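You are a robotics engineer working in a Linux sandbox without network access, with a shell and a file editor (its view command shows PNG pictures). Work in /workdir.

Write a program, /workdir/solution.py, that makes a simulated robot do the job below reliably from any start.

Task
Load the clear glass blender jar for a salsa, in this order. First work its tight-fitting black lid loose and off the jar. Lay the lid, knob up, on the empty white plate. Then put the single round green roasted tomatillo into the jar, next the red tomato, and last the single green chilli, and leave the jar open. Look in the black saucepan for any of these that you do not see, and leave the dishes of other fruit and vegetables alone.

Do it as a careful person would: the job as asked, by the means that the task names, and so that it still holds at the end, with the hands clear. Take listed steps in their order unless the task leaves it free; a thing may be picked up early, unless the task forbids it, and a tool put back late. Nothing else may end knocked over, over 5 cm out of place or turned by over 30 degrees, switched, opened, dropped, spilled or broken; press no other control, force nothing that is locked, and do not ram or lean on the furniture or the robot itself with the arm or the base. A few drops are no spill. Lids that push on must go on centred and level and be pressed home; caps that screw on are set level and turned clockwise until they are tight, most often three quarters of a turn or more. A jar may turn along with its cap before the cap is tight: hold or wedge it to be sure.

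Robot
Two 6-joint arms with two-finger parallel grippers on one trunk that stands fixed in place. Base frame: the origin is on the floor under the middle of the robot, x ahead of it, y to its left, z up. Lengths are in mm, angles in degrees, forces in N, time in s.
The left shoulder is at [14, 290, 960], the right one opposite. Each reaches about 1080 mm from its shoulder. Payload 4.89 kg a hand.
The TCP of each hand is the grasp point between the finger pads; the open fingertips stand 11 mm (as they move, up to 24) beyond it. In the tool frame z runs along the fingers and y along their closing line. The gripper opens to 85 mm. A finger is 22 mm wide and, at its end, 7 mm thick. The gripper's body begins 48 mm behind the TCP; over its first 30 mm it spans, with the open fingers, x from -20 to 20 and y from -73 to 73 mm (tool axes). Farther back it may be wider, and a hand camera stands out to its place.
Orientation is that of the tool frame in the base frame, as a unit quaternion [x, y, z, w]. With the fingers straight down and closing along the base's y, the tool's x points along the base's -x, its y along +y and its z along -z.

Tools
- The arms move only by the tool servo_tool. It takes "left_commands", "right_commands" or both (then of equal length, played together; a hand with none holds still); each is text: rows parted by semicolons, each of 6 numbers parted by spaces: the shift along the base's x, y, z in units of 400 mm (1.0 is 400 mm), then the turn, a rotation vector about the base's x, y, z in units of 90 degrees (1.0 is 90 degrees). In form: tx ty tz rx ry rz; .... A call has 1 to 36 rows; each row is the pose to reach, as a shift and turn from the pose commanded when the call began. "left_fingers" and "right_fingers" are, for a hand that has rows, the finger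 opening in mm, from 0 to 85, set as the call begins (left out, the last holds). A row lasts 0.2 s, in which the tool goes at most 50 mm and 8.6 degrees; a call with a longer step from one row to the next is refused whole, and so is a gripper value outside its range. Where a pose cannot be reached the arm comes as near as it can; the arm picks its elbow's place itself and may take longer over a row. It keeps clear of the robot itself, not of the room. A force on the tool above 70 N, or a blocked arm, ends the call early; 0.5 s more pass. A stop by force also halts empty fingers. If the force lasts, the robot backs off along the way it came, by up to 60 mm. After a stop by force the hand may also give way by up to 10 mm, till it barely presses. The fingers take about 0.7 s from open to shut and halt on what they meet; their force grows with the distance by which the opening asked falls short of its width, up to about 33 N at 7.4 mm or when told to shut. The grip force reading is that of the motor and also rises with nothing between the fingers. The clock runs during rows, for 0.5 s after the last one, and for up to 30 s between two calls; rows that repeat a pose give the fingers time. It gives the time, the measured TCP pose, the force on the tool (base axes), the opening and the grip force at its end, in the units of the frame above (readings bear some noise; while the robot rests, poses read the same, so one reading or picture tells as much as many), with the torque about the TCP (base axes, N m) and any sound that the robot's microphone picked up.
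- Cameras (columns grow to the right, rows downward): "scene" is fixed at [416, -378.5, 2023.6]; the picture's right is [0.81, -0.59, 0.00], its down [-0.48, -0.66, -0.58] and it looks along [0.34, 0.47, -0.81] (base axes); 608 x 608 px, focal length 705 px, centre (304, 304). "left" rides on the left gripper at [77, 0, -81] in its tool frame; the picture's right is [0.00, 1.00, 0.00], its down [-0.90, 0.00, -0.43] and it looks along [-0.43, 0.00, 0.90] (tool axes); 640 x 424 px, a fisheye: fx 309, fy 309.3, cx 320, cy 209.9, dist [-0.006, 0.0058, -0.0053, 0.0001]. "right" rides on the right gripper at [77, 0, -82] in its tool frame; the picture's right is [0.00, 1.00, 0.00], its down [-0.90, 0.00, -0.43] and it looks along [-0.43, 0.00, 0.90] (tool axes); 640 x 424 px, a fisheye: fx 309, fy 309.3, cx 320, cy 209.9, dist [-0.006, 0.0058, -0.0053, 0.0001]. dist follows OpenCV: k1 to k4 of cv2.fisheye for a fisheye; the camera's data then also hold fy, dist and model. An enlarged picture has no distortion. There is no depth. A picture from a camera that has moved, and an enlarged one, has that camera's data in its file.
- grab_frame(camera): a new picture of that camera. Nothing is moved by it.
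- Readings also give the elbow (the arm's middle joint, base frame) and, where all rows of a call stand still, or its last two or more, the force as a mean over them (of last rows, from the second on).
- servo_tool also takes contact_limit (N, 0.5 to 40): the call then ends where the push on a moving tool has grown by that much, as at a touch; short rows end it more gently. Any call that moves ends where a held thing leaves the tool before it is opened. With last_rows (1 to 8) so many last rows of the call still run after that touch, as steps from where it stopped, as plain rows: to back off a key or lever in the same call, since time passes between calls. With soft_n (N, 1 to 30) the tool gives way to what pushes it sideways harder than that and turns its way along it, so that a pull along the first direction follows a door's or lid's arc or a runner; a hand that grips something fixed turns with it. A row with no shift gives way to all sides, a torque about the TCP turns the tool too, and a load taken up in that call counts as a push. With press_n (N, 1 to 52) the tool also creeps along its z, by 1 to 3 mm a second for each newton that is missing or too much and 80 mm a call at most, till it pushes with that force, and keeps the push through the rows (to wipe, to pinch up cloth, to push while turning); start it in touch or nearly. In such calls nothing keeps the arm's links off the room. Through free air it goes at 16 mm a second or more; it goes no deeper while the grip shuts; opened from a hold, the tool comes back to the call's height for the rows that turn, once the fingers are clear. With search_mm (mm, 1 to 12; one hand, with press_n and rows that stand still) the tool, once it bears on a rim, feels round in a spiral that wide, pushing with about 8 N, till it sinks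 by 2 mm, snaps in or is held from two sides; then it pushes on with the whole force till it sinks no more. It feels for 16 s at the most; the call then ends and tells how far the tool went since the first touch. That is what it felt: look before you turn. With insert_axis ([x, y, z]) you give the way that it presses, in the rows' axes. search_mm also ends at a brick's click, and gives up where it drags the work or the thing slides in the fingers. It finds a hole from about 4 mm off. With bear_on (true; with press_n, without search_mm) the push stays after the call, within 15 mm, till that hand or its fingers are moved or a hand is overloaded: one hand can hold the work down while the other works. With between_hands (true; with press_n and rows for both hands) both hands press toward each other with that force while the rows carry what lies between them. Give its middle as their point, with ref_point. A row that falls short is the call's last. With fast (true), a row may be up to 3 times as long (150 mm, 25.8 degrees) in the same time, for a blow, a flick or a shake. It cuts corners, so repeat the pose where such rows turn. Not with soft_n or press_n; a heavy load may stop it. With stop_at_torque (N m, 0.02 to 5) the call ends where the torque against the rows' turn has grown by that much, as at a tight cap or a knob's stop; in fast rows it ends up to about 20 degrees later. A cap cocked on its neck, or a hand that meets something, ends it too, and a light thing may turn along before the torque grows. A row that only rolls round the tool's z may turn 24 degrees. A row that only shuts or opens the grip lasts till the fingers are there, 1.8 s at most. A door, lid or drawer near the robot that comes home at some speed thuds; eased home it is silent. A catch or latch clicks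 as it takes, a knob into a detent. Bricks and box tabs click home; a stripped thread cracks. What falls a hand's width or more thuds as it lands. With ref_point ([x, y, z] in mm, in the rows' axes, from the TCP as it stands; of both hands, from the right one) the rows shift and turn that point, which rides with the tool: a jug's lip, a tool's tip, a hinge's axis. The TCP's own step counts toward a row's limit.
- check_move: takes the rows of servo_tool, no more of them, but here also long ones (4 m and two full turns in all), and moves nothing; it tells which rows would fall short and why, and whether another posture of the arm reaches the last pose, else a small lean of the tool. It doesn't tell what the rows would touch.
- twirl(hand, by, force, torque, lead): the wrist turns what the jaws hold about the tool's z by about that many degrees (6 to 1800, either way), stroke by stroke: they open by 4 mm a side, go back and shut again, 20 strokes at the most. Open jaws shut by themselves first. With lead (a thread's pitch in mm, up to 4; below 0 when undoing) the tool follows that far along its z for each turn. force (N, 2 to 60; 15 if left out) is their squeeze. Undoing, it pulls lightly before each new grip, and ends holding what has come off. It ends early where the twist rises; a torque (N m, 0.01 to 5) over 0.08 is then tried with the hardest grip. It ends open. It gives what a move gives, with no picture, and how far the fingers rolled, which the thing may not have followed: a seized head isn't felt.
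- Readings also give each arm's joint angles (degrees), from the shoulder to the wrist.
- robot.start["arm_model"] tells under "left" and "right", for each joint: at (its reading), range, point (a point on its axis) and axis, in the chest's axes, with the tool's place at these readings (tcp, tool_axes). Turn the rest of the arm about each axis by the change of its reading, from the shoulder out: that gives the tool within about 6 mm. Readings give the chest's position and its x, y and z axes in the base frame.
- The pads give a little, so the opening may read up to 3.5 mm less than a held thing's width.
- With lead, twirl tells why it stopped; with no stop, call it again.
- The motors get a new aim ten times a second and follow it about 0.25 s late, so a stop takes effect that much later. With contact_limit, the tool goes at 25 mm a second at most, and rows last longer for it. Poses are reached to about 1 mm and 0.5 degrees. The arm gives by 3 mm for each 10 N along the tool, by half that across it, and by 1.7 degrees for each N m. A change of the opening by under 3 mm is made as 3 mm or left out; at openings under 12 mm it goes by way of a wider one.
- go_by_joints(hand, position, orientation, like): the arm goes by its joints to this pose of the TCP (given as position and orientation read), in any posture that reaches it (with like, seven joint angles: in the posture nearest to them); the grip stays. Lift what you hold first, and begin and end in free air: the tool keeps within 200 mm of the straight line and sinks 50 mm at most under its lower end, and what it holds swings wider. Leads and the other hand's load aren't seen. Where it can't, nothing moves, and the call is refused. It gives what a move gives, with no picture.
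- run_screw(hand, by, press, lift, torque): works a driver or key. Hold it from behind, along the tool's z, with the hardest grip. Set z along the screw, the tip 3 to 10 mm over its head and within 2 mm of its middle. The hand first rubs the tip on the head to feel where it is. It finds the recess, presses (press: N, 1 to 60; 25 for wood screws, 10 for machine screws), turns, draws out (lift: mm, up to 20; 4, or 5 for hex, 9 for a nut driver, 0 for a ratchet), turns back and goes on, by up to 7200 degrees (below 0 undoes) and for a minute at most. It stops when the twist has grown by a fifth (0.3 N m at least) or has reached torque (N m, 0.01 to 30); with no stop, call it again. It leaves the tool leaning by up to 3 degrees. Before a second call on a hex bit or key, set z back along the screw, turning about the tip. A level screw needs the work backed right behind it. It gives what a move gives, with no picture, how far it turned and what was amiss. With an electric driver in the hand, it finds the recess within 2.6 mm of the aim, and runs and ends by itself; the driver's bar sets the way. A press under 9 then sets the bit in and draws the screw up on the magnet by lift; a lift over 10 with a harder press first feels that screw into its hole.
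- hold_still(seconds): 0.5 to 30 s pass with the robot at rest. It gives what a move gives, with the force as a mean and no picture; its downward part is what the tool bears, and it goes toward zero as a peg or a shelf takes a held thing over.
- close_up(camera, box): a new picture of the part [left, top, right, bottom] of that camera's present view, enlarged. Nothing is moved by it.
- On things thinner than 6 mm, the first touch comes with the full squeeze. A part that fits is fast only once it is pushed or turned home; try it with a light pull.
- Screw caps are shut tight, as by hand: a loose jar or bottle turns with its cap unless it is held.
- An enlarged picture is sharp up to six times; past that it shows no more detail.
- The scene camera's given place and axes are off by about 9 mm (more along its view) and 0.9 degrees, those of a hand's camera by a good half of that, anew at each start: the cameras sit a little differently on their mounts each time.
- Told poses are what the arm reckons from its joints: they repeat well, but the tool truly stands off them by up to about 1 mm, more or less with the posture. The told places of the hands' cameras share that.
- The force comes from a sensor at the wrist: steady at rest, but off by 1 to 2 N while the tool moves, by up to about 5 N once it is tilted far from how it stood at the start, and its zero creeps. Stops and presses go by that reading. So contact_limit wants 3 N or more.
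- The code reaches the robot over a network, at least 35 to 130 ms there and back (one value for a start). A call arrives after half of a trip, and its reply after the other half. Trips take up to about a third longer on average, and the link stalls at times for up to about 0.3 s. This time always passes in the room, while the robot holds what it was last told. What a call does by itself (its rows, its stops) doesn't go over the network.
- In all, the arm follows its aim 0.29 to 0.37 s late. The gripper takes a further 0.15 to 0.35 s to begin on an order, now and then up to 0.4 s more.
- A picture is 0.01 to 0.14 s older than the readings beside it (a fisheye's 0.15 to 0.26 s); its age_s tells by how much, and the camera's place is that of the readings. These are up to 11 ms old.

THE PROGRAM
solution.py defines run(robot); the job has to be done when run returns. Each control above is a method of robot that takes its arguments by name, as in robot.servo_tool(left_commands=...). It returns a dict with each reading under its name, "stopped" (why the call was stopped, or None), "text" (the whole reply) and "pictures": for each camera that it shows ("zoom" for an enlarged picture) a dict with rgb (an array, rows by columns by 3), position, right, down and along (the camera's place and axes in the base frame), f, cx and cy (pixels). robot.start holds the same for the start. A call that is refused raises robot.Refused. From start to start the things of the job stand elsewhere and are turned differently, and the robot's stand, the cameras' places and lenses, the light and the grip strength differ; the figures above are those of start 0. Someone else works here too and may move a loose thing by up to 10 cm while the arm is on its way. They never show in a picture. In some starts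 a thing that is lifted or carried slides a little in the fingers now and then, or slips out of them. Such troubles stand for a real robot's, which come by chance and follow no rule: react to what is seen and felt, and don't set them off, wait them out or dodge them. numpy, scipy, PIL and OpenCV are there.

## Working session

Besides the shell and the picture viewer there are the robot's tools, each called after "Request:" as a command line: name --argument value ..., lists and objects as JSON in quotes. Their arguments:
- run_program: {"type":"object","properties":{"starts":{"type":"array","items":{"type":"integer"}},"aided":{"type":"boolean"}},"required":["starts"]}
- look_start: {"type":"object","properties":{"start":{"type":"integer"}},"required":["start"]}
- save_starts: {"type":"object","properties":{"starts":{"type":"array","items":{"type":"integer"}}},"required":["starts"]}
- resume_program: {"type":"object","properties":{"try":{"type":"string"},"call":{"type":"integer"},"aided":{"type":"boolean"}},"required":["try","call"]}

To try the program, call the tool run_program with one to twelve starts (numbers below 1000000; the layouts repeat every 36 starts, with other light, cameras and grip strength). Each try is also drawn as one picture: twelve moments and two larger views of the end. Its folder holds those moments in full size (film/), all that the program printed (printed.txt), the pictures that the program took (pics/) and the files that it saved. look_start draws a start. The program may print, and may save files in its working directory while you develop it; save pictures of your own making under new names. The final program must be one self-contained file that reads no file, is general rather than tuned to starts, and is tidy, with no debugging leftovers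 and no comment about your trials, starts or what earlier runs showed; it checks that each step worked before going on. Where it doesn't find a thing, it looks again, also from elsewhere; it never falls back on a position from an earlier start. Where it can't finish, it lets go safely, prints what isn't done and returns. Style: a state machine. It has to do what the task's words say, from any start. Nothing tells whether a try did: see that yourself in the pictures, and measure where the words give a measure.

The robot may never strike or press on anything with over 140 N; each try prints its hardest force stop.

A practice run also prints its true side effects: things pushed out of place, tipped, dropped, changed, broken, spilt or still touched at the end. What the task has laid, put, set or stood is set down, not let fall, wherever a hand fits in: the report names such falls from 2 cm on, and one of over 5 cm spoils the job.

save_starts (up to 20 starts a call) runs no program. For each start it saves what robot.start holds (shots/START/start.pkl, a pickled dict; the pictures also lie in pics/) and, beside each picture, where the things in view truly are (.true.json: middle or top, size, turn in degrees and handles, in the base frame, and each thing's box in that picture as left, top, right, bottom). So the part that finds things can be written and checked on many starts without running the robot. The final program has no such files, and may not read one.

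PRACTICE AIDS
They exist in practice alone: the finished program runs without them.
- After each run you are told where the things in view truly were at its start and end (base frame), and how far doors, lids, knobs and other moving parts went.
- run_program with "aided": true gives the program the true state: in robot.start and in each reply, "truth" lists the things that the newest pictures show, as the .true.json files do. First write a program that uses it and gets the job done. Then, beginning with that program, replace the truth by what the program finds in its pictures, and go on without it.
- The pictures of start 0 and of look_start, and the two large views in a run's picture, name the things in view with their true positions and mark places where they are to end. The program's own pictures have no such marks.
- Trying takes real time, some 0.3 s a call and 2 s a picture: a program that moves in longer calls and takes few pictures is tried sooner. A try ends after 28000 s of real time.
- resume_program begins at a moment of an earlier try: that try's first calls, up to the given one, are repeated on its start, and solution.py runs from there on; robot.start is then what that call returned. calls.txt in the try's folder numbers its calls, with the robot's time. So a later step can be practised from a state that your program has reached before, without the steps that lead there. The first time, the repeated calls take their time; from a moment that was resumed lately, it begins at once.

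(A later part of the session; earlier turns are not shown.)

Request:
run_program --starts '[230,57,58,141,203,228]' --aided true

```text
start 230: the program ran to its end; ended at 145 s after 111 calls; force stops 0; side effects: none; picture: runs/061_start230/film.png
truly, at the start (base frame, mm): blender jar middle [769.0, 111.0, 1017.0], turned -3.0 degrees; blender lid middle [745.0, 113.0, 1150.0], turned -3.0 degrees; enamel plate middle [786.0, 548.0, 911.0], turned -41.0 degrees; roasted tomatillo middle [889.0, -285.0, 964.0], turned -93.0 degrees; plum tomato middle [851.0, -205.0, 972.0], turned -95.0 degrees; jalapeno chilli middle [936.0, 184.0, 911.0], turned -97.0 degrees
truly, at the end (base frame, mm): blender jar middle [769.0, 111.0, 1017.0], turned -3.0 degrees; blender lid middle [745.0, 113.0, 1150.0], turned -3.0 degrees; enamel plate middle [786.0, 548.0, 911.0], turned -41.0 degrees; roasted tomatillo middle [889.0, -285.0, 964.0], turned -93.0 degrees; plum tomato middle [850.0, -209.0, 972.0], turned -92.0 degrees; jalapeno chilli middle [936.0, 184.0, 911.0], turned -97.0 degrees; saucepan middle [903.0, -308.0, 1005.0], turned -52.0 degrees; oven light button middle [640.0, -230.0, 830.0], slid to -0.0 (shut 0.0, open 4.0); oven knob middle [637.0, -165.0, 834.0], turned to 0.0 degrees (shut 0.0, open 240.0); front left burner knob middle [636.0, -375.0, 836.0], turned to 0.0 degrees (shut 0.0, open 160.0); blender rotor middle [745.0, 113.0, 928.0], turned to -0.0 degrees (shut 0.0, open 360.0); comal griddle middle [982.0, -569.0, 959.0], turned -68.0 degrees; back left burner knob middle [636.0, -463.0, 836.0], turned to 0.0 degrees (shut 0.0, open 160.0); centre burner knob middle [636.0, -551.0, 836.0], turned to 0.0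 degrees (shut 0.0, open 160.0)
truly, parts that move: oven light button slides from 0 (shut) to 4 (open) mm: -0 at the start, -0 to -0 on the way, -0 at the end; oven knob turns from 0 (shut) to 240 (open) degrees: 0 at the start, 0 to 0 on the way, 0 at the end; front left burner knob turns from 0 (shut) to 160 (open) degrees: 0 at the start, 0 to 0 on the way, 0 at the end; blender rotor turns from 0 (shut) to 360 (open) degrees: -0 at the start, -0 to -0 on the way, -0 at the end; back left burner knob turns from 0 (shut) to 160 (open) degrees: 0 at the start, 0 to 0 on the way, 0 at the end; centre burner knob turns from 0 (shut) to 160 (open) degrees: 0 at the start, 0 to 0 on the way, 0 at the end
wedge 46.0/3 46.0/3 46.0/4 46.0/3 46.8/2 45.1/7 w1.018
b0 44.1/10 44.1/11 44.1/12 44.1/12 44.1/10 44.1/12 44.1/11 44.1/11 w1.028

start 57: the program ran to its end; ended at 116 s after 107 calls; force stops 0; side effects: plum tomato broken; picture: runs/061_start57/film.png
truly, at the start (base frame, mm): blender jar middle [797.0, 115.0, 1017.0], turned -20.0 degrees; blender lid middle [774.0, 124.0, 1150.0], turned -20.0 degrees; enamel plate middle [823.0, 396.0, 911.0], turned 7.0 degrees; roasted tomatillo middle [939.0, -285.0, 964.0], turned -93.0 degrees; plum tomato middle [901.0, -205.0, 972.0], turned -95.0 degrees; jalapeno chilli middle [1036.0, 528.0, 911.0], turned -93.0 degrees
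truly, at the end (base frame, mm): blender jar middle [797.0, 115.0, 1017.0], turned -20.0 degrees; blender lid middle [774.0, 124.0, 1150.0], turned -20.0 degrees; enamel plate middle [823.0, 396.0, 911.0], turned 7.0 degrees; roasted tomatillo middle [939.0, -285.0, 964.0], turned -93.0 degrees; plum tomato middle [896.0, -207.0, 972.0], turned -93.0 degrees; jalapeno chilli middle [1036.0, 528.0, 911.0], turned -93.0 degrees; saucepan middle [953.0, -308.0, 1005.0], turned -52.0 degrees; oven light button middle [690.0, -230.0, 830.0], slid to -0.0 (shut 0.0, open 4.0); oven knob middle [687.0, -165.0, 834.0], turned to 0.0 degrees (shut 0.0, open 240.0); front left burner knob middle [686.0, -375.0, 836.0], turned to 0.0 degrees (shut 0.0, open 160.0); comal griddle middle [1032.0, -570.0, 959.0], turned -68.0 degrees; blender rotor middle [774.0, 124.0, 928.0], turned to -0.0 degrees (shut 0.0, open 360.0); back left burner knob middle [686.0, -463.0, 836.0], turned to 0.0 degrees (shut 0.0, open 160.0); centre burner knob middle [686.0, -551.0, 836.0], turned to 0.0 degrees (shut 0.0, open 160.0)
truly, parts that move: hood fan switch slides from 0 (shut) to 35 (open) mm: 0 at the start, 0 to 0 on the way, 0 at the end; oven light button slides from 0 (shut) to 4 (open) mm: -0 at the start, -0 to -0 on the way, -0 at the end; oven knob turns from 0 (shut) to 240 (open) degrees: 0 at the start, 0 to 0 on the way, 0 at the end; front left burner knob turns from 0 (shut) to 160 (open) degrees: 0 at the start, 0 to 0 on the way, 0 at the end; blender rotor turns from 0 (shut) to 360 (open) degrees: -0 at the start, -0 to -0 on the way, -0 at the end; back left burner knob turns from 0 (shut) to 160 (open) degrees: 0 at the start, 0 to 0 on the way, 0 at the end; centre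 burner knob turns from 0 (shut) to 160 (open) degrees: 0 at the start, 0 to 0 on the way, 0 at the end
wedge 45.9/3 47.3/0 45.9/0 45.9/0 45.9/0 45.2/0 w0.946
b0 43.2/6 42.5/12 w0.874

start 58: the program ran to its end; ended at 155 s after 128 calls; force stops 0; side effects: none; picture: runs/061_start58/film.png
truly, at the start (base frame, mm): blender jar middle [735.0, 208.0, 1017.0], turned -172.0 degrees; blender lid middle [759.0, 211.0, 1150.0], turned -172.0 degrees; enamel plate middle [769.0, 502.0, 911.0], turned -175.0 degrees; roasted tomatillo middle [889.0, -284.0, 964.0], turned -93.0 degrees; plum tomato middle [851.0, -205.0, 972.0], turned -95.0 degrees; jalapeno chilli middle [1002.0, 164.0, 911.0], turned 173.0 degrees
truly, at the end (base frame, mm): blender jar middle [735.0, 208.0, 1017.0], turned -172.0 degrees; blender lid middle [759.0, 211.0, 1150.0], turned -172.0 degrees; enamel plate middle [769.0, 502.0, 911.0], turned -175.0 degrees; roasted tomatillo middle [889.0, -284.0, 964.0], turned -93.0 degrees; plum tomato middle [849.0, -209.0, 972.0], turned -89.0 degrees; jalapeno chilli middle [1002.0, 164.0, 911.0], turned 173.0 degrees; saucepan middle [903.0, -308.0, 1005.0], turned -52.0 degrees; oven light button middle [640.0, -230.0, 830.0], slid to -0.0 (shut 0.0, open 4.0); oven knob middle [637.0, -165.0, 834.0], turned to 0.0 degrees (shut 0.0, open 240.0); front left burner knob middle [637.0, -375.0, 836.0], turned to 0.0 degrees (shut 0.0, open 160.0); comal griddle middle [982.0, -569.0, 959.0], turned -68.0 degrees; back left burner knob middle [637.0, -463.0, 836.0], turned to 0.0 degrees (shut 0.0, open 160.0); blender rotor middle [759.0, 211.0, 928.0], turned to -0.0 degrees (shut 0.0, open 360.0); centre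 burner knob middle [637.0, -551.0, 836.0], turned to 0.0 degrees (shut 0.0, open 160.0)
truly, parts that move: hood fan switch slides from 0 (shut) to 35 (open) mm: 0 at the start, 0 to 0 on the way, 0 at the end; hood light switch slides from 0 (shut) to 35 (open) mm: 0 at the start, 0 to 0 on the way, 0 at the end; oven knob turns from 0 (shut) to 240 (open) degrees: 0 at the start, 0 to 0 on the way, 0 at the end; oven light button slides from 0 (shut) to 4 (open) mm: -0 at the start, -0 to -0 on the way, -0 at the end; front left burner knob turns from 0 (shut) to 160 (open) degrees: 0 at the start, 0 to 0 on the way, 0 at the end; back left burner knob turns from 0 (shut) to 160 (open) degrees: 0 at the start, 0 to 0 on the way, 0 at the end; blender rotor turns from 0 (shut) to 360 (open) degrees: -0 at the start, -0 to -0 on the way, -0 at the end; centre burner knob turns from 0 (shut) to 160 (open) degrees: 0 at the start, 0 to 0 on the way, 0 at the end
wedge 45.9/4 46.5/3 45.9/3 46.5/2 46.5/3 45.9/0 w0.977
b0 43.5/7 43.5/9 44.1/7 43.5/9 43.5/8 43.5/7 43.5/8 43.5/8 w0.962

start 141: the program ran to its end; ended at 71 s after 59 calls; force stops 0; side effects: plum tomato broken; picture: runs/061_start141/film.png
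truly, at the start (base frame, mm): blender jar middle [855.0, 73.0, 1017.0], turned 142.0 degrees; blender lid middle [874.0, 59.0, 1150.0], turned 142.0 degrees; enamel plate middle [856.0, 715.0, 911.0], turned -31.0 degrees; roasted tomatillo middle [939.0, -285.0, 964.0], turned -93.0 degrees; plum tomato middle [901.0, -205.0, 972.0], turned -95.0 degrees; jalapeno chilli middle [1000.0, 293.0, 911.0], turned -18.0 degrees
truly, at the end (base frame, mm): blender jar middle [855.0, 73.0, 1017.0], turned 142.0 degrees; blender lid middle [874.0, 59.0, 1150.0], turned 142.0 degrees; enamel plate middle [856.0, 715.0, 911.0], turned -31.0 degrees; roasted tomatillo middle [939.0, -285.0, 964.0], turned -93.0 degrees; plum tomato middle [899.0, -206.0, 972.0], turned -97.0 degrees; jalapeno chilli middle [1000.0, 293.0, 911.0], turned -18.0 degrees; saucepan middle [953.0, -308.0, 1005.0], turned -52.0 degrees; oven light button middle [690.0, -230.0, 830.0], slid to -0.0 (shut 0.0, open 4.0); oven knob middle [687.0, -165.0, 834.0], turned to 0.0 degrees (shut 0.0, open 240.0); blender rotor middle [874.0, 59.0, 928.0], turned to -0.0 degrees (shut 0.0, open 360.0); front left burner knob middle [686.0, -375.0, 836.0], turned to 0.0 degrees (shut 0.0, open 160.0); comal griddle middle [1032.0, -570.0, 959.0], turned -68.0 degrees; back left burner knob middle [686.0, -463.0, 836.0], turned to 0.0 degrees (shut 0.0, open 160.0); centre burner knob middle [686.0, -551.0, 836.0], turned to 0.0 degrees (shut 0.0, open 160.0)
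truly, parts that move: blender rotor turns from 0 (shut) to 360 (open) degrees: -0 at the start, -0 to -0 on the way, -0 at the end; oven light button slides from 0 (shut) to 4 (open) mm: -0 at the start, -0 to -0 on the way, -0 at the end; oven knob turns from 0 (shut) to 240 (open) degrees: 0 at the start, 0 to 0 on the way, 0 at the end; front left burner knob turns from 0 (shut) to 160 (open) degrees: 0 at the start, 0 to 0 on the way, 0 at the end; back left burner knob turns from 0 (shut) to 160 (open) degrees: 0 at the start, 0 to 0 on the way, 0 at the end; centre burner knob turns from 0 (shut) to 160 (open) degrees: 0 at the start, 0 to 0 on the way, 0 at the end
wedge 46.5/4 45.5/0 w0.922

start 203: the program ran to its end; ended at 130 s after 113 calls; force stops 0; side effects: plum tomato broken; picture: runs/061_start203/film.png
truly, at the start (base frame, mm): blender jar middle [850.0, 35.0, 1017.0], turned -10.0 degrees; blender lid middle [826.0, 39.0, 1150.0], turned -10.0 degrees; enamel plate middle [797.0, 486.0, 911.0], turned 38.0 degrees; roasted tomatillo middle [889.0, -335.0, 964.0], turned -93.0 degrees; plum tomato middle [851.0, -255.0, 972.0], turned -95.0 degrees; jalapeno chilli middle [770.0, 268.0, 911.0], turned -85.0 degrees
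truly, at the end (base frame, mm): blender jar middle [850.0, 35.0, 1017.0], turned -10.0 degrees; blender lid middle [826.0, 39.0, 1150.0], turned -10.0 degrees; enamel plate middle [797.0, 486.0, 911.0], turned 38.0 degrees; roasted tomatillo middle [889.0, -335.0, 964.0], turned -93.0 degrees; plum tomato middle [847.0, -257.0, 972.0], turned -96.0 degrees; jalapeno chilli middle [770.0, 268.0, 911.0], turned -85.0 degrees; saucepan middle [903.0, -358.0, 1005.0], turned -52.0 degrees; oven light button middle [640.0, -280.0, 830.0], slid to -0.0 (shut 0.0, open 4.0); oven knob middle [637.0, -215.0, 834.0], turned to 0.0 degrees (shut 0.0, open 240.0); blender rotor middle [826.0, 39.0, 928.0], turned to -0.0 degrees (shut 0.0, open 360.0); front left burner knob middle [636.0, -425.0, 836.0], turned to 0.0 degrees (shut 0.0, open 160.0); comal griddle middle [982.0, -619.0, 959.0], turned -68.0 degrees; back left burner knob middle [636.0, -513.0, 836.0], turned to 0.0 degrees (shut 0.0, open 160.0); centre burner knob middle [636.0, -601.0, 836.0], turned to 0.0 degrees (shut 0.0, open 160.0)
truly, parts that move: oven light button slides from 0 (shut) to 4 (open) mm: -0 at the start, -0 to -0 on the way, -0 at the end; oven knob turns from 0 (shut) to 240 (open) degrees: 0 at the start, 0 to 0 on the way, 0 at the end; blender rotor turns from 0 (shut) to 360 (open) degrees: -0 at the start, -0 to -0 on the way, -0 at the end; front left burner knob turns from 0 (shut) to 160 (open) degrees: 0 at the start, 0 to 0 on the way, 0 at the end; back left burner knob turns from 0 (shut) to 160 (open) degrees: 0 at the start, 0 to 0 on the way, 0 at the end; centre burner knob turns from 0 (shut) to 160 (open) degrees: 0 at the start, 0 to 0 on the way, 0 at the end
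wedge 46.4/4 55.8/0 46.0/0 46.0/0 46.0/0 46.0/0 w1.014
b0 42.9/6 41.7/2L 41.3/0L w0.933

start 228: the program ran to its end; ended at 116 s after 93 calls; force stops 0; side effects: plum tomato broken; picture: runs/061_start228/film.png
truly, at the start (base frame, mm): blender jar middle [913.0, 66.0, 1017.0], turned -81.0 degrees; blender lid middle [909.0, 90.0, 1150.0], turned -81.0 degrees; enamel plate middle [926.0, 581.0, 911.0], turned 106.0 degrees; roasted tomatillo middle [939.0, -335.0, 964.0], turned -93.0 degrees; plum tomato middle [901.0, -255.0, 972.0], turned -95.0 degrees; jalapeno chilli middle [950.0, 321.0, 911.0], turned 90.0 degrees
truly, at the end (base frame, mm): blender jar middle [913.0, 66.0, 1017.0], turned -81.0 degrees; blender lid middle [909.0, 90.0, 1150.0], turned -81.0 degrees; enamel plate middle [926.0, 581.0, 911.0], turned 106.0 degrees; roasted tomatillo middle [939.0, -335.0, 964.0], turned -93.0 degrees; plum tomato middle [897.0, -265.0, 972.0], turned -97.0 degrees; jalapeno chilli middle [950.0, 321.0, 911.0], turned 90.0 degrees; saucepan middle [953.0, -358.0, 1005.0], turned -52.0 degrees; oven light button middle [690.0, -280.0, 830.0], slid to -0.0 (shut 0.0, open 4.0); oven knob middle [687.0, -215.0, 834.0], turned to 0.0 degrees (shut 0.0, open 240.0); front left burner knob middle [686.0, -425.0, 836.0], turned to 0.0 degrees (shut 0.0, open 160.0); comal griddle middle [1032.0, -620.0, 959.0], turned -68.0 degrees; blender rotor middle [909.0, 90.0, 928.0], turned to -0.0 degrees (shut 0.0, open 360.0); back left burner knob middle [686.0, -513.0, 836.0], turned to 0.0 degrees (shut 0.0, open 160.0); centre burner knob middle [686.0, -601.0, 836.0], turned to 0.0 degrees (shut 0.0, open 160.0)
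truly, parts that move: oven light button slides from 0 (shut) to 4 (open) mm: -0 at the start, -0 to -0 on the way, -0 at the end; oven knob turns from 0 (shut) to 240 (open) degrees: 0 at the start, 0 to 0 on the way, 0 at the end; front left burner knob turns from 0 (shut) to 160 (open) degrees: 0 at the start, 0 to 0 on the way, 0 at the end; blender rotor turns from 0 (shut) to 360 (open) degrees: -0 at the start, -0 to -0 on the way, -0 at the end; back left burner knob turns from 0 (shut) to 160 (open) degrees: 0 at the start, 0 to 0 on the way, 0 at the end; centre burner knob turns from 0 (shut) to 160 (open) degrees: 0 at the start, 0 to 0 on the way, 0 at the end
wedge 46.0/5 46.4/4 46.0/3 45.6/0 45.6/0 45.6/0 w1.013
b0 42.0/0L w0.934
```

```bash
cd /workdir && cat build.sh && ./build.sh && wc solution.py && python -c "import ast;ast.parse(open('solution.py').read())" && ls src dev && grep -n "turn) >" src/g_job.py
```

```text
#!/bin/bash
# build.sh [hooks...] : solution.py = src + dev hooks
cd /workdir; cat src/[a-g]_*.py > solution.py
for h in "$@"; do cat dev/hook_$h.py >> solution.py; done
python -c "import ast;ast.parse(open('solution.py').read())" && wc -l solution.py
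1976 solution.py
 1976 11245 94966 solution.py
dev:
audit.py
bott.pkl
bott.py
cl.py
data.py
dbg.py
dist.py
e1.py
e10.py
e2.py
e3.py
e4.py
e5.py
e6.py
e7.py
e8.py
e9.py
ed.py
feas.py
feas2.py
feas3.py
feas4.py
geo.py
grips.py
hard.sh
hook_cal.py
hook_collect.py
hook_fault.py
hook_log.py
hook_truth.py
k1.py
k2.py
k3.py
lay.py
lib0.py
maps.pkl
mc.sh
mock.py
mockall.sh
mont.py
replay.py
replay.sh
see.py
sq.py
t1.py
t2.py
t3.py
t4.py
tab.py
tile.py
util.py
v1.py
v10.py
v11.py
v12.py
v13.py
v14.py
v15.py
v16.py
v17.py
v18.py
v2.py
v3.py
v4.py
v5.py
v6.py
v7.py
v8.py
v9.py
vis.py
w1.py
w10.py
w2.py
w3.py
w4.py
w5.py
w6.py
w7.py
w8.py
w9.py
x_A.py
x_B.py
x_head.py
x_series.py

src:
a_head.py
b_arm.py
c_world.py
d_plan.py
e_see.py
f_drive.py
g_job.py
296:        has_changed |= kind.is_long and abs(turn) > 18.0
```

```bash
cd /workdir && cat src/g_job.py
```

```text
# ---------------------------------------------------------------- the job

class State(Enum):
    CALIBRATE = "calibrate the cameras"
    SURVEY = "look round"
    CHOOSE = "choose the next step"
    SLIDE_JAR = "slide the jar"
    TURN_JAR = "turn the jar's handle to the right hand"
    PULL_LID = "pull the lid off"
    TAKE_LID = "take the loose lid"
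    LAY_LID = "lay the lid on the plate"
    PICK = "pick an ingredient up"
    DELIVER = "put it into the jar"
    PEEK = "look into the jar"
    SET_DOWN = "set it down within reach"
    TURN_BACK = "turn the jar back"
    CHECK = "check the result"
    RECOVER = "recover"
    GIVE_UP = "give up"
    DONE = "done"


@dataclass
class Held:
    """What a hand carries; its middle and spheres are in the tool frame."""
    hand: str
    kind: Kind  # None for the lid
    middle: np.ndarray
    spheres: np.ndarray
    frame: np.ndarray  # the tool's frame when it was picked up
    width: float


# Poses as (position, yaw, pitch).
REST = {"left": ((500, 470, 1340), -35, 58), "right": ((500, -450, 1340), 45, 58)}
LOOKOUTS = ({"left": ((760, 520, 1330), -35, 68), "right": ((700, -330, 1330), 35, 66)},
            {"left": ((605, 330, 1370), -5, 66), "right": ((670, -190, 1370), 10, 68)})
PLATE_LOOKOUT = ((620, -20, 1370), 60, 72)
WAY_MARGIN = 32.0
GOOD_SCORE = -4.0
WALL_OPENING = 36.0
MOST_TROUBLES = 12
MOST_STEPS = 110


class Job:
    def __init__(self, robot):
        self.driver = Driver(robot)
        self.cameras = {}
        self.world = World()
        self.held = None
        self.loaded = []            # the ingredients that are in the jar
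        self.released = None        # the ingredient that was let go in the jar's mouth, till it is seen again
        self.lid_has_slipped = False
        self.turned = 0.0           # how far the robot has turned the jar
        self.home = None            # where the jar belongs, while the robot has slid it aside
        self.blocked = None         # an ingredient that the jar stands in the way of
        self.way_is_checked = False
        self.way_out = {hand: None for hand in HANDS}  # where a hand that is among things backs out to
        self.attempt = None         # the reach that the present step is making
        self.troubles = Counter()

    # ------------------------------------------------------------ the state machine

    def run(self):
        steps = {State.CALIBRATE: self.calibrate, State.SURVEY: self.survey, State.CHOOSE: self.choose,
                 State.SLIDE_JAR: self.slide_jar, State.TURN_JAR: self.turn_jar, State.PULL_LID: self.pull_lid,
                 State.TAKE_LID: self.take_lid, State.LAY_LID: self.lay_lid, State.TURN_BACK: self.turn_back,
                 State.PICK: self.pick, State.DELIVER: self.deliver, State.PEEK: self.peek,
                 State.SET_DOWN: self.set_down, State.CHECK: self.check, State.RECOVER: self.recover,
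                 State.GIVE_UP: self.give_up}
        state, count = State.CALIBRATE, 0
        while state is not State.DONE:
            count, self.attempt = count + 1, None
            if count > MOST_STEPS or sum(self.troubles.values()) > MOST_TROUBLES:
                state = State.GIVE_UP
            try:
                state = steps[state]()
            except Trouble as trouble:
                print(f"Could not {state.value}: {trouble}.")
                self.troubles[state] += 1
                if self.attempt is not None:
                    self.world.failed.append(self.attempt)
                state = State.RECOVER
        print("Not done: " + "; ".join(self.undone()) + "." if self.undone() else "The jar is loaded and open.")

    def undone(self):
        lid = [] if self.world.lid_is_laid else ["the lid is not on the plate"]
        is_astray = abs(self.turned) > 25.0 or (self.home is not None and norm(self.world.jar - self.home) > 40.0)
        jar = ["the jar does not stand as it stood"] if is_astray else []
        return lid + [f"the {kind.name} is not in the jar" for kind in self.remaining()] + jar

    def remaining(self):
        return [kind for kind in RECIPE if kind not in self.loaded]

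    def choose(self):
        world = self.world
        if self.held is not None:
            if self.held.kind is None:
                return State.LAY_LID
            return State.SET_DOWN if world.lid_is_on else State.DELIVER
        if not world.lid_is_on and (self.lid_has_slipped or not world.lid_is_laid):
            return State.TAKE_LID
        self.review_way()
        if (self.blocked is None) != (self.home is None) and self.troubles[State.SLIDE_JAR] < 4:
            return State.SLIDE_JAR
        if self.blocked is not None and self.home is not None:
            return State.PICK
        if world.lid_is_on:
            return State.TURN_JAR if self.turn_needed() else State.PULL_LID
        if abs(self.turned) > 10.0 and self.troubles[State.TURN_BACK] < (2 if self.remaining() else 4):
            return State.TURN_BACK
        return State.PICK if self.remaining() else State.CHECK

    def review_way(self):
        """Note whether the jar is in the way: of any ingredient while it is shut, and later of the next one."""
        world = self.world
        if self.blocked not in world.items:
            self.blocked = None
        if self.home is not None and norm(world.jar - self.home) < 20.0:
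            self.home = None
        if self.home is None and not self.way_is_checked:
            kinds = [kind for kind in self.remaining()[:None if world.lid_is_on else 1] if kind in world.items]
            self.blocked = next((kind for kind in kinds if self.pick_score(kind, world.jar) < GOOD_SCORE), None)
        self.way_is_checked = True

    # ------------------------------------------------------------ looking

    def bodies(self):
        return {hand: body_spheres(hand, self.driver.joints(hand), self.driver.opening(hand), self.load(hand))
                for hand in HANDS}

    def view(self, hand, camera):
        view = View(self.driver.picture(hand), camera)
        for middles, radii in self.bodies().values():
            view.hide(middles, radii + 4.0)
        return view

    def look(self, *hands):
        return [self.view(hand, self.cameras[hand]) for hand in hands]

    def calibrate(self):
        """Find how each camera sits on its hand; then the counter, and the colour that each camera gives it."""
        pictures = {hand: [] for hand in HANDS}
        for lookout in LOOKOUTS[::-1]:
            for hand in HANDS:
                self.go_to(hand, *lookout[hand])
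                pictures[hand].append(self.driver.picture(hand))
        cameras = {hand: self.measure_camera(hand, pictures[hand]) for hand in HANDS}
        views = {hand: [View(picture, cameras[hand]) for picture in pictures[hand]] for hand in HANDS}
        self.world.corner = find_corner(views["left"] + views["right"])
        if self.world.corner is None:
            raise Trouble("the counter is not in sight")
        self.cameras = {hand: replace(cameras[hand], cast=find_cast(views[hand], self.world.corner)) for hand in HANDS}
        return State.SURVEY

    def measure_camera(self, hand, pictures):
        """Its place shows in how it sees the open fingers, and its aim when it is rolled about its line of sight."""
        def placed(camera):
            mount_error = find_mount_error([View(picture, camera) for picture in pictures])
            if mount_error is None:
                raise Trouble("the fingers are not in sight")
            return replace(camera, mount_error=mount_error)

        camera = placed(Camera())
        first, (position, frame) = self.view(hand, camera), self.driver.pose(hand)
        roll = Rotation.from_rotvec(90.0 * SIDE[hand] * first.axes[2], degrees=True).as_matrix()
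        self.go(hand, first.place + roll @ (position - first.place), roll @ frame)
        aim_error = find_aim_error([first, self.view(hand, camera)])
        return camera if aim_error is None else placed(Camera(aim_error=aim_error))

    def free_hands(self):
        return [hand for hand in HANDS if self.load(hand) is None]

    def survey(self):
        """Find everything, from further places as long as something is missing."""
        views = []
        for lookout in LOOKOUTS:
            for hand in self.free_hands():
                self.go_to(hand, *lookout[hand])
            views += self.look(*self.free_hands())
        missing = self.take_stock(views)
        for aim in self.hiding_places():
            if missing:
                views += self.look_from(lambda space, now: plan_search(space, aim, now))
                missing = self.take_stock(views)
        if self.released is not None and missing == [self.released.name]:
            self.loaded.append(self.released)
        elif missing:
            raise Trouble("did not find the " + ", the ".join(missing))
        self.released = None
        return State.CHOOSE

    def hiding_places(self):
        """The inside of the saucepan and the counter round the jar."""
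        world = self.world
        if world.jar is None:
            return []
        return ([] if world.pan is None else [world.pan]) + list(world.jar + 110.0 * heading(np.array([50.0, -50.0])))

    def look_from(self, plan):
        """Look with the free hand that can best take the planned pose; gives the view in a list, if there is one."""
        reaches = (plan(Space(self.world, hand, OPEN), self.driver.joints(hand)) for hand in self.free_hands())
        reaches = [reach for reach in reaches if reach is not None]
        if not reaches:
            return []
        hand = max(reaches, key=lambda reach: reach.score).hand
        self.rest(OTHER[hand])
        reach = plan(self.space(hand, OPEN), self.driver.joints(hand))
        if reach is None:
            return []
        self.go(hand, reach.position, reach.frame, OPEN)
        return self.look(hand)

    def take_stock(self, views):
        """Bring the world up to date from views of the whole place; gives the names of what is missing."""
        world = self.world
        found = {}
        for name, find in (("pan", find_pan), ("plate", find_plate), ("knob", find_knob), ("jar", find_jar)):
            if name == "jar" and world.lid_is_on:
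                found[name] = at_height(world.knob, COUNTER_Z)
            elif name != "knob" or self.held is None or self.held.kind is not None:
                found[name] = find_again(find, views, world, getattr(world, name))
            if found.get(name) is not None:
                setattr(world, name, found[name])
        missing = [name for name, place in found.items() if place is None]
        if "jar" in missing:
            return missing
        world.handle = find_handle(views, world)
        if world.handle is None and world.lid_is_on:
            missing.append("handle")
        world.items = {}
        self.map_clutter(views)
        for kind in self.remaining()[::-1]:
            if self.held is None or self.held.kind != kind:
                item = find_item(kind, views, world)
                if item is None:
                    missing.append(kind.name)
                else:
                    world.items[kind] = item
        self.map_clutter(views)
        return missing

    def map_clutter(self, views):
        """Clutter is whatever is not known, and it takes the views of both hands to tell where it stands."""
        if self.held is None:
            self.world.clutter = find_clutter(views, self.world)

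    def measure_knob(self, hand):
        """Measure the knob from near by; gives how far it is from where it was thought to be."""
        world = self.world
        knob = find_knob(self.look(hand), world, world.knob)
        if knob is None:
            raise Trouble("the knob is not in sight")
        shift, world.knob = knob - world.knob, knob
        if world.lid_is_on:
            world.jar = at_height(knob, COUNTER_Z)
        return shift

    def measure_jar(self, hand):
        world = self.world
        if world.lid_is_on:
            return self.measure_knob(hand)
        jar = find_jar(self.look(*HANDS), world, world.jar)
        if jar is None:
            raise Trouble("the jar is not in sight")
        shift, world.jar = jar - world.jar, jar
        return shift

    def measure_handle(self, _):
        world, views = self.world, self.look(*HANDS)
        before = world.jar + HANDLE_R * heading(world.handle)
        jar = find_jar(views, world, world.jar)
        if jar is None:
            raise Trouble("the jar is not in sight")
        if norm(jar - world.jar) > 12.0:
            world.jar, world.knob = jar, at_height(jar, KNOB_Z)
        handle = find_handle(views, world)
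        if handle is None:
            raise Trouble("the handle is not in sight")
        world.handle = handle
        return world.jar + HANDLE_R * heading(world.handle) - before

    def measure_item(self, hand, kind):
        """Gives None if the plan no longer holds although the ingredient may be in its place."""
        world, before = self.world, self.world.items[kind]
        views, has_changed = self.look(hand), False
        if norm(before.middle[:2] - world.pan[:2]) < PAN_R:
            pan = find_pan(views, world, world.pan)
            if pan is not None and norm(pan - world.pan) > 14.0:
                has_changed, world.pan = True, pan
        item = find_item(kind, views, world, before.middle)
        if item is None:
            raise Trouble(f"the {kind.name} is not in sight")
        turn = wrap(2.0 * (item.yaw - before.yaw)) / 2.0
        has_changed |= kind.is_long and abs(turn) > 18.0
        world.items[kind] = replace(item, yaw=before.yaw + turn / 2.0) if abs(turn) < 30.0 else item
        return None if has_changed else item.middle - before.middle

    # ------------------------------------------------------------ moving

    def load(self, hand):
        return self.held.spheres if self.held is not None and self.held.hand == hand else None

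    def space(self, hand, opening=None):
        """The room for a hand, which leaves the other one free to back out."""
        opening = self.driver.opening(hand) if opening is None else opening
        other, (middles, radii) = OTHER[hand], self.bodies()[OTHER[hand]]
        if self.way_out[other] is not None:
            joints = joints_for(other, self.way_out[other], self.driver.pose(other)[1])
            if np.isfinite(joints).all():
                backed_out = body_spheres(other, joints, self.driver.opening(other), self.load(other))[0]
                middles, radii = np.vstack([middles, backed_out]), np.tile(radii, 2)
        return Space(self.world, hand, opening, (middles, radii), self.load(hand))

    def go(self, hand, position, frame, fingers=None):
        """Go to a pose in free air by a way that is clear of everything."""
        self.back_out(hand)
        goal = joints_for(hand, position, frame)
        if not np.isfinite(goal).all():
            raise Trouble(f"the {hand} arm is too short")
< truncated lines 322-437 >
...(lid=10.0)

    def jar_grips(self, hand):
        """The room for a hand that moves the jar, and its grips: on the shut jar's knob, or on the open one's wall."""
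        if self.world.lid_is_on:
            return Space(self.world, hand, OPEN, allow={"lid": 10.0}), knob_grips(self.world.knob)
        return Space(self.world, hand, WALL_OPENING), rim_grips(self.world.jar)

    def seize_jar(self, hand, plan):
        is_shut = self.world.lid_is_on
        self.rest(OTHER[hand])
        reach = self.come_near(hand, plan, self.measure_jar, OPEN if is_shut else WALL_OPENING)
        self.enter(reach)
        self.grip(hand, *((30.0, 48.0, "the knob") if is_shut else (1.5, 16.0, "the jar's wall")))
        return reach

    def leave_jar(self, hand, way_out):
        self.driver.fingers(hand, OPEN if self.world.lid_is_on else WALL_OPENING)
        self.way_out[hand] = self.driver.pose(hand)[0] + way_out
        self.back_out(hand)
        self.measure_jar(hand)

    def pick_score(self, kind, jar):
        """How well an ingredient could be picked up with the jar at this place."""
        world = self.world.with_jar_at(jar)
        reaches = [plan_pick(Space(world, hand, OPEN), world.items[kind]) for hand in HANDS]
        return max(score_of(reach) for reach in reaches)

    def plan_slide(self, hand, shift):
        """The open jar stays upright only if it is dragged square to the wall that is gripped."""
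        space, grips = self.jar_grips(hand)
        if not self.world.lid_is_on:
            grips.merit[:, np.abs(heading(ROUND) @ unit(shift)) < 0.99] = -np.inf
        here = grips.scores(*grips.rate(space))
        free = space.allowing(jar=TOUCH, handle=TOUCH, lid=TOUCH, knob=TOUCH)
        there = grips.scores(*grips.rate(free, (shift / 2, shift)))
        return grips.best(hand, np.minimum(here, there), self.driver.joints(hand))

    def shift_that_frees(self, kind):
        """A short slide of the jar after which the ingredient can be picked up well, or at least better; or None."""
        world = self.world
        best, to_beat = None, self.pick_score(kind, world.jar) + 3.0
        for length in (70.0, 100.0, 130.0):
            for shift in length * heading(np.arange(0.0, 360.0, 30.0)):
                score = self.pick_score(kind, world.jar + shift) if world.has_room_to_slide(shift) else -np.inf
                if score > to_beat and any(self.plan_slide(hand, shift) for hand in HANDS):
                    best, to_beat = shift, score
            if best is not None and to_beat >= GOOD_SCORE + 4.0:
                break
        return best

    def slide_jar(self):
        """Slide the jar out of the way of an ingredient, or back to its place."""
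        world, driver = self.world, self.driver
        shift = self.shift_that_frees(self.blocked) if self.home is None else self.home - world.jar
        if shift is None:
            self.blocked = None
            return State.CHOOSE
        hand = max(HANDS, key=lambda hand: score_of(self.plan_slide(hand, shift)))
        reach = self.seize_jar(hand, lambda: self.plan_slide(hand, shift))
        start, lift = driver.pose(hand)[0], 6.0 * UP * world.lid_is_on
        driver.line(hand, start + lift, step=3.0)
        driver.line(hand, start + lift + shift, step=9.0, contact_limit=15.0)
        driver.line(hand, at_height(driver.pose(hand)[0], start[2]), step=3.0)
        self.home = world.jar if self.home is None else self.home
        self.world = world.with_jar_at(world.jar + (driver.pose(hand)[0] - start) * (1, 1, 0))
        self.leave_jar(hand, reach.way_out)
        return State.CHOOSE

    def turn_needed(self):
        """The least turn of the jar after which the right hand can hold its handle well."""
        world, grips = self.world, handle_grips(self.world.jar)
        scores = grips.scores(*grips.rate(Space(world, "right", 55.0, allow={"handle": TOUCH}))).max(0)
        turns = wrap(ROUND - world.handle)
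        if scores[np.argmin(np.abs(turns))] >= min(scores.max() - 4.0, 6.0):
            return 0.0
        good = np.min([np.roll(scores, k) for k in (-2, 0, 2)], 0)
        turns = turns[good >= min(good.max() - 2.0, 9.0)]
        for turn in sorted(np.r_[turns, turns - 360.0 * np.sign(turns)], key=abs):
            bar = world.jar + HANDLE_R * heading(world.handle + np.linspace(0.0, turn, 40))
            sweep = bar[:, None] + (np.array(HANDLE_CORNERS)[1:3, 1:] - COUNTER_Z) * UP
            room = world.gap(sweep, "counter", "stove", "jar", "handle", "lid", "knob").min(-1)
            if room.min() >= min(HANDLE_HALF + 8.0, room[0] - 1.0):
                return turn
        raise Trouble("the handle cannot be brought within reach")

    def stroke(self, wanted):
        """Grip the jar, turn it about its own axis toward the wanted angle and let go."""
        world, angles = self.world, {}

        def plan(hand):
            reach, angles[hand] = plan_stroke(*self.jar_grips(hand), wanted, self.driver.joints(hand))
            return reach

        hand = "left" if world.lid_is_on else max(HANDS, key=lambda hand: score_of(plan(hand)))
        reach = self.seize_jar(hand, lambda: plan(hand))
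        self.driver.arc(hand, world.jar, angles[hand], turn=5.0)
        turn = angles[hand] + wrap(bearing((self.driver.pose(hand)[1] @ reach.frame.T)[:, 0]) - angles[hand])
        self.turned += turn
        world.handle = None if world.handle is None else wrap(world.handle + turn)
        self.leave_jar(hand, yawed(turn) @ reach.way_out)

    def turn_jar(self):
        self.stroke(self.turn_needed())
        return State.CHOOSE

    def turn_back(self):
        self.stroke(-self.turned)
        return State.CHOOSE

    # ------------------------------------------------------------ the lid

    def plan_knob(self, hand):
        """A grip on the knob with which the lid can also be lifted and laid on the plate."""
        world, grips = self.world, knob_grips(self.world.knob)
        here = grips.scores(*grips.rate(self.knob_space(hand)))
        lifted = grips.scores(*grips.rate(self.knob_space(hand), (55.0 * UP,)))
        laid = knob_grips(at_height(world.plate, PLATE_WELL_Z + LID_HEIGHT))
        there = laid.scores(*laid.rate(Space(replace(world, knob=None), hand, OPEN, allow={"plate": 8.0})))
        scores = np.minimum(np.minimum(here, lifted + 6.0), there.max(1, keepdims=True) + 4.0)
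        return grips.best(hand, scores, self.driver.joints(hand))

    def plan_handle(self, hand):
        world = self.world
        grips = handle_grips(world.jar)
        turn = yawed(world.handle)
        positions = world.jar + (grips.positions[:, 0] - world.jar) @ turn.T
        return best_reach(self.space(hand, 55.0), positions, turn @ grips.frames[:, 0], grips.ways_out[:, 0] @ turn.T,
                          grips.merit[:, 0], 5.0, 14.0, self.driver.joints(hand))

    def pull_lid(self):
        """The right hand holds the jar down by its handle while the left one draws the lid out by its knob."""
        world, driver = self.world, self.driver
        self.rest("left")
        self.enter(self.come_near("right", lambda: self.plan_handle("right"), self.measure_handle, 55.0))
        self.grip("right", 9.0, 28.0, "the handle")
        self.enter(self.come_near("left", lambda: self.plan_knob("left"), self.measure_knob, OPEN))
        empty = driver.weigh("left")
        self.grip("left", 30.0, 48.0, "the knob")
        start = driver.pose("left")[0]
        for rise in (22.0, 34.0):
            driver.line("left", start + rise * UP, step=4.0)
            if driver.opening("left") < 30.0:
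                raise Trouble("the knob has left the fingers")
            if driver.weigh("left") - empty < 4.5:
                break
        else:
            driver.line("left", start, step=4.0)
            raise Trouble("it is still fast")
        knob, world.knob = world.knob + driver.pose("left")[0] - start, None
        self.take("left", None, knob, lid_spheres(knob))
        self.way_out["left"] = start + 55.0 * UP
        driver.fingers("right", 55.0)
        self.back_out("left")
        self.back_out("right")
        return State.CHOOSE

    def take_lid(self):
        world, hand = self.world, "left"
        self.rest(OTHER[hand])
        self.enter(self.come_near(hand, lambda: self.plan_knob(hand), self.measure_knob, OPEN))
        self.grip(hand, 30.0, 48.0, "the knob")
        self.take(hand, None, world.knob, lid_spheres(world.knob))
        world.knob = None
        self.way_out[hand] = self.driver.pose(hand)[0] + 55.0 * UP
        self.back_out(hand)
        return State.CHOOSE

    def lay_lid(self):
        world, held = self.world, self.held
        hand = held.hand

        def plan():
            spot = at_height(world.plate, PLATE_WELL_Z + LID_HEIGHT)
            space = self.space(hand, 70.0).allowing(plate=TOUCH, counter=8.0)
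            return plan_put(space, spot[None], np.zeros(1), held.middle, held.frame, self.driver.joints(hand))

        def measure(_):
            self.go_to(OTHER[hand], *PLATE_LOOKOUT)
            plate = find_plate(self.look(*HANDS), world, world.plate)
            if plate is None:
                raise Trouble("the plate is not in sight")
            shift, world.plate = plate - world.plate, plate
            return shift

        reach = self.come_near(hand, plan, measure)
        world.knob, self.lid_has_slipped = self.lower(reach), False
        self.way_out[hand] -= 50.0 * reach.frame[:, 2]
        self.back_out(hand)
        self.measure_knob(hand)
        return State.CHOOSE

    # ------------------------------------------------------------ the ingredients

    def pick(self):
        world = self.world
        kind = self.blocked if world.lid_is_on else self.remaining()[0]
        if kind not in world.items:
            raise Trouble(f"the {kind.name} has not been found")

        def worth(hand):
            reach = plan_pick(Space(world, hand, OPEN), world.items[kind])
            if reach is None:
                return -np.inf
            delivers = world.lid_is_on or plan_drop(Space(world, hand, OPEN), kind, np.zeros(3)) is not None
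            return reach.score + 30.0 * delivers

        def plan():
            """Clutter is mapped generously, so a hand that finds no other grip may come nearer to it."""
            spaces = (self.space(hand).allowing(clutter=nearer) for nearer in (0.0, 8.0, 16.0))
            reaches = (plan_pick(space, world.items[kind], self.driver.joints(hand)) for space in spaces)
            return next(filter(None, reaches), None)

        hand = max(HANDS, key=worth)
        self.rest(OTHER[hand])
        reach = self.come_near(hand, plan, lambda _: self.measure_item(hand, kind), spread_for(kind))
        self.enter(reach)
        self.squeeze(hand, kind)
        item = world.items.pop(kind)
        self.take(hand, kind, item.middle, item.spheres())
        self.back_out(hand)
        return State.CHOOSE

    def deliver(self):
        held = self.held
        hand, kind = held.hand, held.kind

        def plan():
            return plan_drop(self.space(hand), kind, held.middle, self.driver.joints(hand))

        if plan() is None:
            return State.SET_DOWN
        reach = self.come_near(hand, plan, self.measure_jar)
        self.enter(reach)
        self.held, self.released = None, kind
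        self.driver.fingers(hand, held.width + RELEASE_GAP)
        self.back_out(hand)
        return State.PEEK

    def peek(self):
        """See whether the next ingredient of the recipe lies in the jar."""
        world, kind = self.world, self.remaining()[0]
        for _ in range(2):
            views = self.look_from(plan_peek)
            jar = find_jar(views, world, world.jar) if views else None
            if jar is None:
                break
            shift, world.jar = jar - world.jar, jar
            if norm(shift) < 25.0:
                if is_in_jar(kind, views[0], world):
                    self.loaded.append(kind)
                    self.released = None
                    return State.CHOOSE
                break
        return State.SURVEY

    def set_down(self):
        """Lay the ingredient on a free spot of the counter from which it can be brought to the jar."""
        world, held = self.world, self.held
        hand, kind = held.hand, held.kind
        x, y = grid(world.corner[0] + np.arange(60, 330, 30), world.corner[1] + np.arange(70, 700, 30))
        spots = np.c_[x, y, np.full(len(x), COUNTER_Z + kind.height / 2)]
        later = world if self.home is None else world.with_jar_at(self.home)
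        room = np.minimum(*(w.gap(spots + 60.0 * UP, "counter", "stove") for w in (world, later)))
        room = np.minimum(room, world.gap(spots, "counter"))
        taker = max(HANDS, key=lambda h: -norm(later.jar - arm_base(h)))
        merit = 0.1 * np.minimum(room, 120.0) - 0.05 * np.maximum(norm(spots - arm_base(taker)) - 780.0, 0.0)
        merit -= 0.01 * norm(spots - self.driver.pose(hand)[0])
        spots, merit = spots[room > 50.0], merit[room > 50.0]
        space = self.space(hand, kind.width + RELEASE_GAP).allowing(counter=6.0)
        reach = plan_put(space, spots, merit, held.middle, held.frame, self.driver.joints(hand))
        if reach is None:
            raise Trouble("there is no free spot")
        self.go(hand, reach.before, reach.frame)
        core = (self.driver.pose(hand)[1] @ (held.spheres[-1, :3] - held.spheres[0, :3]))
        world.items[kind] = Item(kind, self.lower(reach), bearing(core))
        self.back_out(hand)
        self.blocked = None
        return State.CHOOSE

    # ------------------------------------------------------------ ending and recovering

    def check(self):
        """With both hands clear, see that the lid still lies on the plate."""
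        self.survey()
        return State.DONE if self.world.lid_is_laid else State.CHOOSE

    def let_go(self):
        for hand in self.free_hands():
            if self.way_out[hand] is not None:
                self.driver.fingers(hand, min(self.driver.opening(hand) + 25.0, OPEN))
                self.back_out(hand)

    def recover(self):
        self.let_go()
        self.way_is_checked = False
        if not self.cameras:
            return State.CALIBRATE
        is_lost = self.held is None and self.remaining() and self.remaining()[0] not in self.world.items
        return State.PEEK if is_lost and self.world.lid_is_laid else State.SURVEY

    def give_up(self):
        """Set down what is held, let go and draw both hands back."""
        endings = [self.set_down if self.held.kind else self.lay_lid] if self.held is not None else []
        for ending in endings + [self.let_go] + [lambda hand=hand: self.rest(hand) for hand in HANDS]:
            try:
                ending()
            except Trouble as trouble:
                print(f"While giving up: {trouble}.")
        return State.DONE


def run(robot):
    Job(robot).run()
```

```bash
cd /workdir && sed -n 318,440p src/g_job.py
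```

```text
        self.back_out(hand)
        goal = joints_for(hand, position, frame)
        if not np.isfinite(goal).all():
            raise Trouble(f"the {hand} arm is too short")
        for _ in range(3):
            if np.abs(goal - self.driver.joints(hand)).max() < 0.3:
                if fingers is not None and abs(fingers - self.driver.asked[hand]) > 1.0:
                    self.driver.fingers(hand, fingers)
                return
            way = self.way_to(hand, goal, max(self.driver.opening(hand), fingers or 0.0))
            arrived = self.driver.travel(hand, way, fingers=fingers)
            self.check_hold(hand)
            if arrived:
                return
        raise Trouble(f"the {hand} hand did not arrive")

    def way_to(self, hand, goal, opening):
        """A way that, if it can, also keeps off wherever the jar might have been moved to. Loads stay over the top."""
        start, space, least_x = self.driver.joints(hand), self.space(hand, opening), None
        if self.load(hand) is not None:
            least_x = min(self.world.corner[0] + 60.0, arm_shape(hand, np.array([start, goal]))[0][:, 0].min() - 25.0)
        choices = [[(space, WAY_MARGIN, 0.12)], [(space, WAY_MARGIN / 2, 0.12)]]
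        if self.world.jar is not None:
            zone = World(clutter=[(self.world.jar, RIM_R + MOVED, RIM_Z)])
            choices.insert(0, choices[0] + [(replace(space, world=zone, other=None), 0.0, 0.4)])
        for rules in choices:
            way = find_way(start, goal, rules, least_x)
            if way is not None:
                return way
        raise Trouble(f"there is no clear way for the {hand} hand")

    def go_to(self, hand, position, yaw, pitch):
        fingers = OPEN if self.load(hand) is None else None
        self.go(hand, np.array(position, float), tool_frames(yaw, pitch, 0.0), fingers)

    def rest(self, hand):
        self.go_to(hand, *REST[hand])

    def back_out(self, hand):
        """Leave the narrow place that the hand is in by the way it came."""
        goal, self.way_out[hand] = self.way_out[hand], None
        if goal is not None:
            for _ in range(2):
                if self.driver.line(hand, goal, step=30.0):
                    break
            self.check_hold(hand)

    def check_hold(self, hand):
        if self.load(hand) is None:
            return
        opening, force = self.driver.opening(hand), self.driver.grip_force(hand)
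        if force < 1.5 or opening < self.held.width - 12.0:
            self.lid_has_slipped |= self.held.kind is None
            self.held = self.attempt = None
            raise Trouble("the load has left the fingers")

    def come_near(self, hand, plan, measure, opening=None):
        """Go to the start of a reach and measure its aim from there, anew till the aim is where it was expected."""
        for tolerance in (7.0, 7.0, 12.0, 12.0, 15.0):
            reach = plan()
            if reach is None:
                raise Trouble(f"the {hand} hand cannot reach it")
            self.attempt = reach
            self.go(hand, reach.before, reach.frame, opening)
            shift = measure(hand)
            if shift is not None and norm(shift) < tolerance:
                return replace(reach, position=reach.position + shift)
        raise Trouble("its place is not steady")

    def enter(self, reach):
        """Go the last, straight way slowly, and no further than to a touch."""
        hand = reach.hand
        self.way_out[hand] = reach.before
        if norm(self.driver.pose(hand)[0] - reach.before) > 2.0:
            self.driver.line(hand, reach.position + 0.85 * reach.way_out, reach.frame)
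        for _ in range(2):
            self.driver.line(hand, reach.position, reach.frame, contact_limit=6.0)
            self.check_hold(hand)
            if norm(self.driver.pose(hand)[0] - reach.position) < 4.0:
                return
        raise Trouble(f"the {hand} hand met something")

    def lower(self, reach):
        """Lower the load till it is borne, near the height of the reach, and let go of it."""
        hand = reach.hand
        self.driver.line(hand, reach.position + 18.0 * UP, reach.frame, step=25.0)
        self.check_hold(hand)
        for _ in range(2):
            self.driver.line(hand, reach.position - 6.0 * UP, step=3.0, contact_limit=3.5)
            if self.driver.pose(hand)[0][2] < reach.position[2] + 7.0:
                break
        held, self.held = self.held, None
        position, frame = self.driver.pose(hand)
        self.driver.fingers(hand, held.width + (30.0 if held.kind is None else RELEASE_GAP))
        self.way_out[hand] = position + reach.way_out
        return position + frame @ held.middle

    def take(self, hand, kind, middle, spheres):
        position, frame = self.driver.pose(hand)
        spheres = np.c_[(spheres[:, :3] - position) @ frame, spheres[:, 3]]
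        self.held = Held(hand, kind, (middle - position) @ frame, spheres, frame, self.driver.opening(hand))

    def grip(self, hand, least, most, what):
        """Shut the fingers on something hard and check its width."""
        self.driver.fingers(hand, 0.0)
        if not least < self.driver.opening(hand) < most:
            raise Trouble(f"the fingers missed {what}")

    def squeeze(self, hand, kind):
        """Bring the fingers up to an ingredient, then shut them by just so much that they hold it unbruised."""
        for opening in kind.width + np.array([3.0, -5.7, -11.0]):
            self.driver.fingers(hand, opening)
            if self.driver.grip_force(hand) > 3.0 + 2.0 * (opening > kind.width):
                return
        raise Trouble(f"the fingers missed the {kind.name}")

    # ------------------------------------------------------------ the jar

    def knob_space(self, hand):
        return self.space(hand, OPEN).allowing(lid=10.0)

    def jar_grips(self, hand):
        """The room for a hand that moves the jar, and its grips: on the shut jar's knob, or on the open one's wall."""
```

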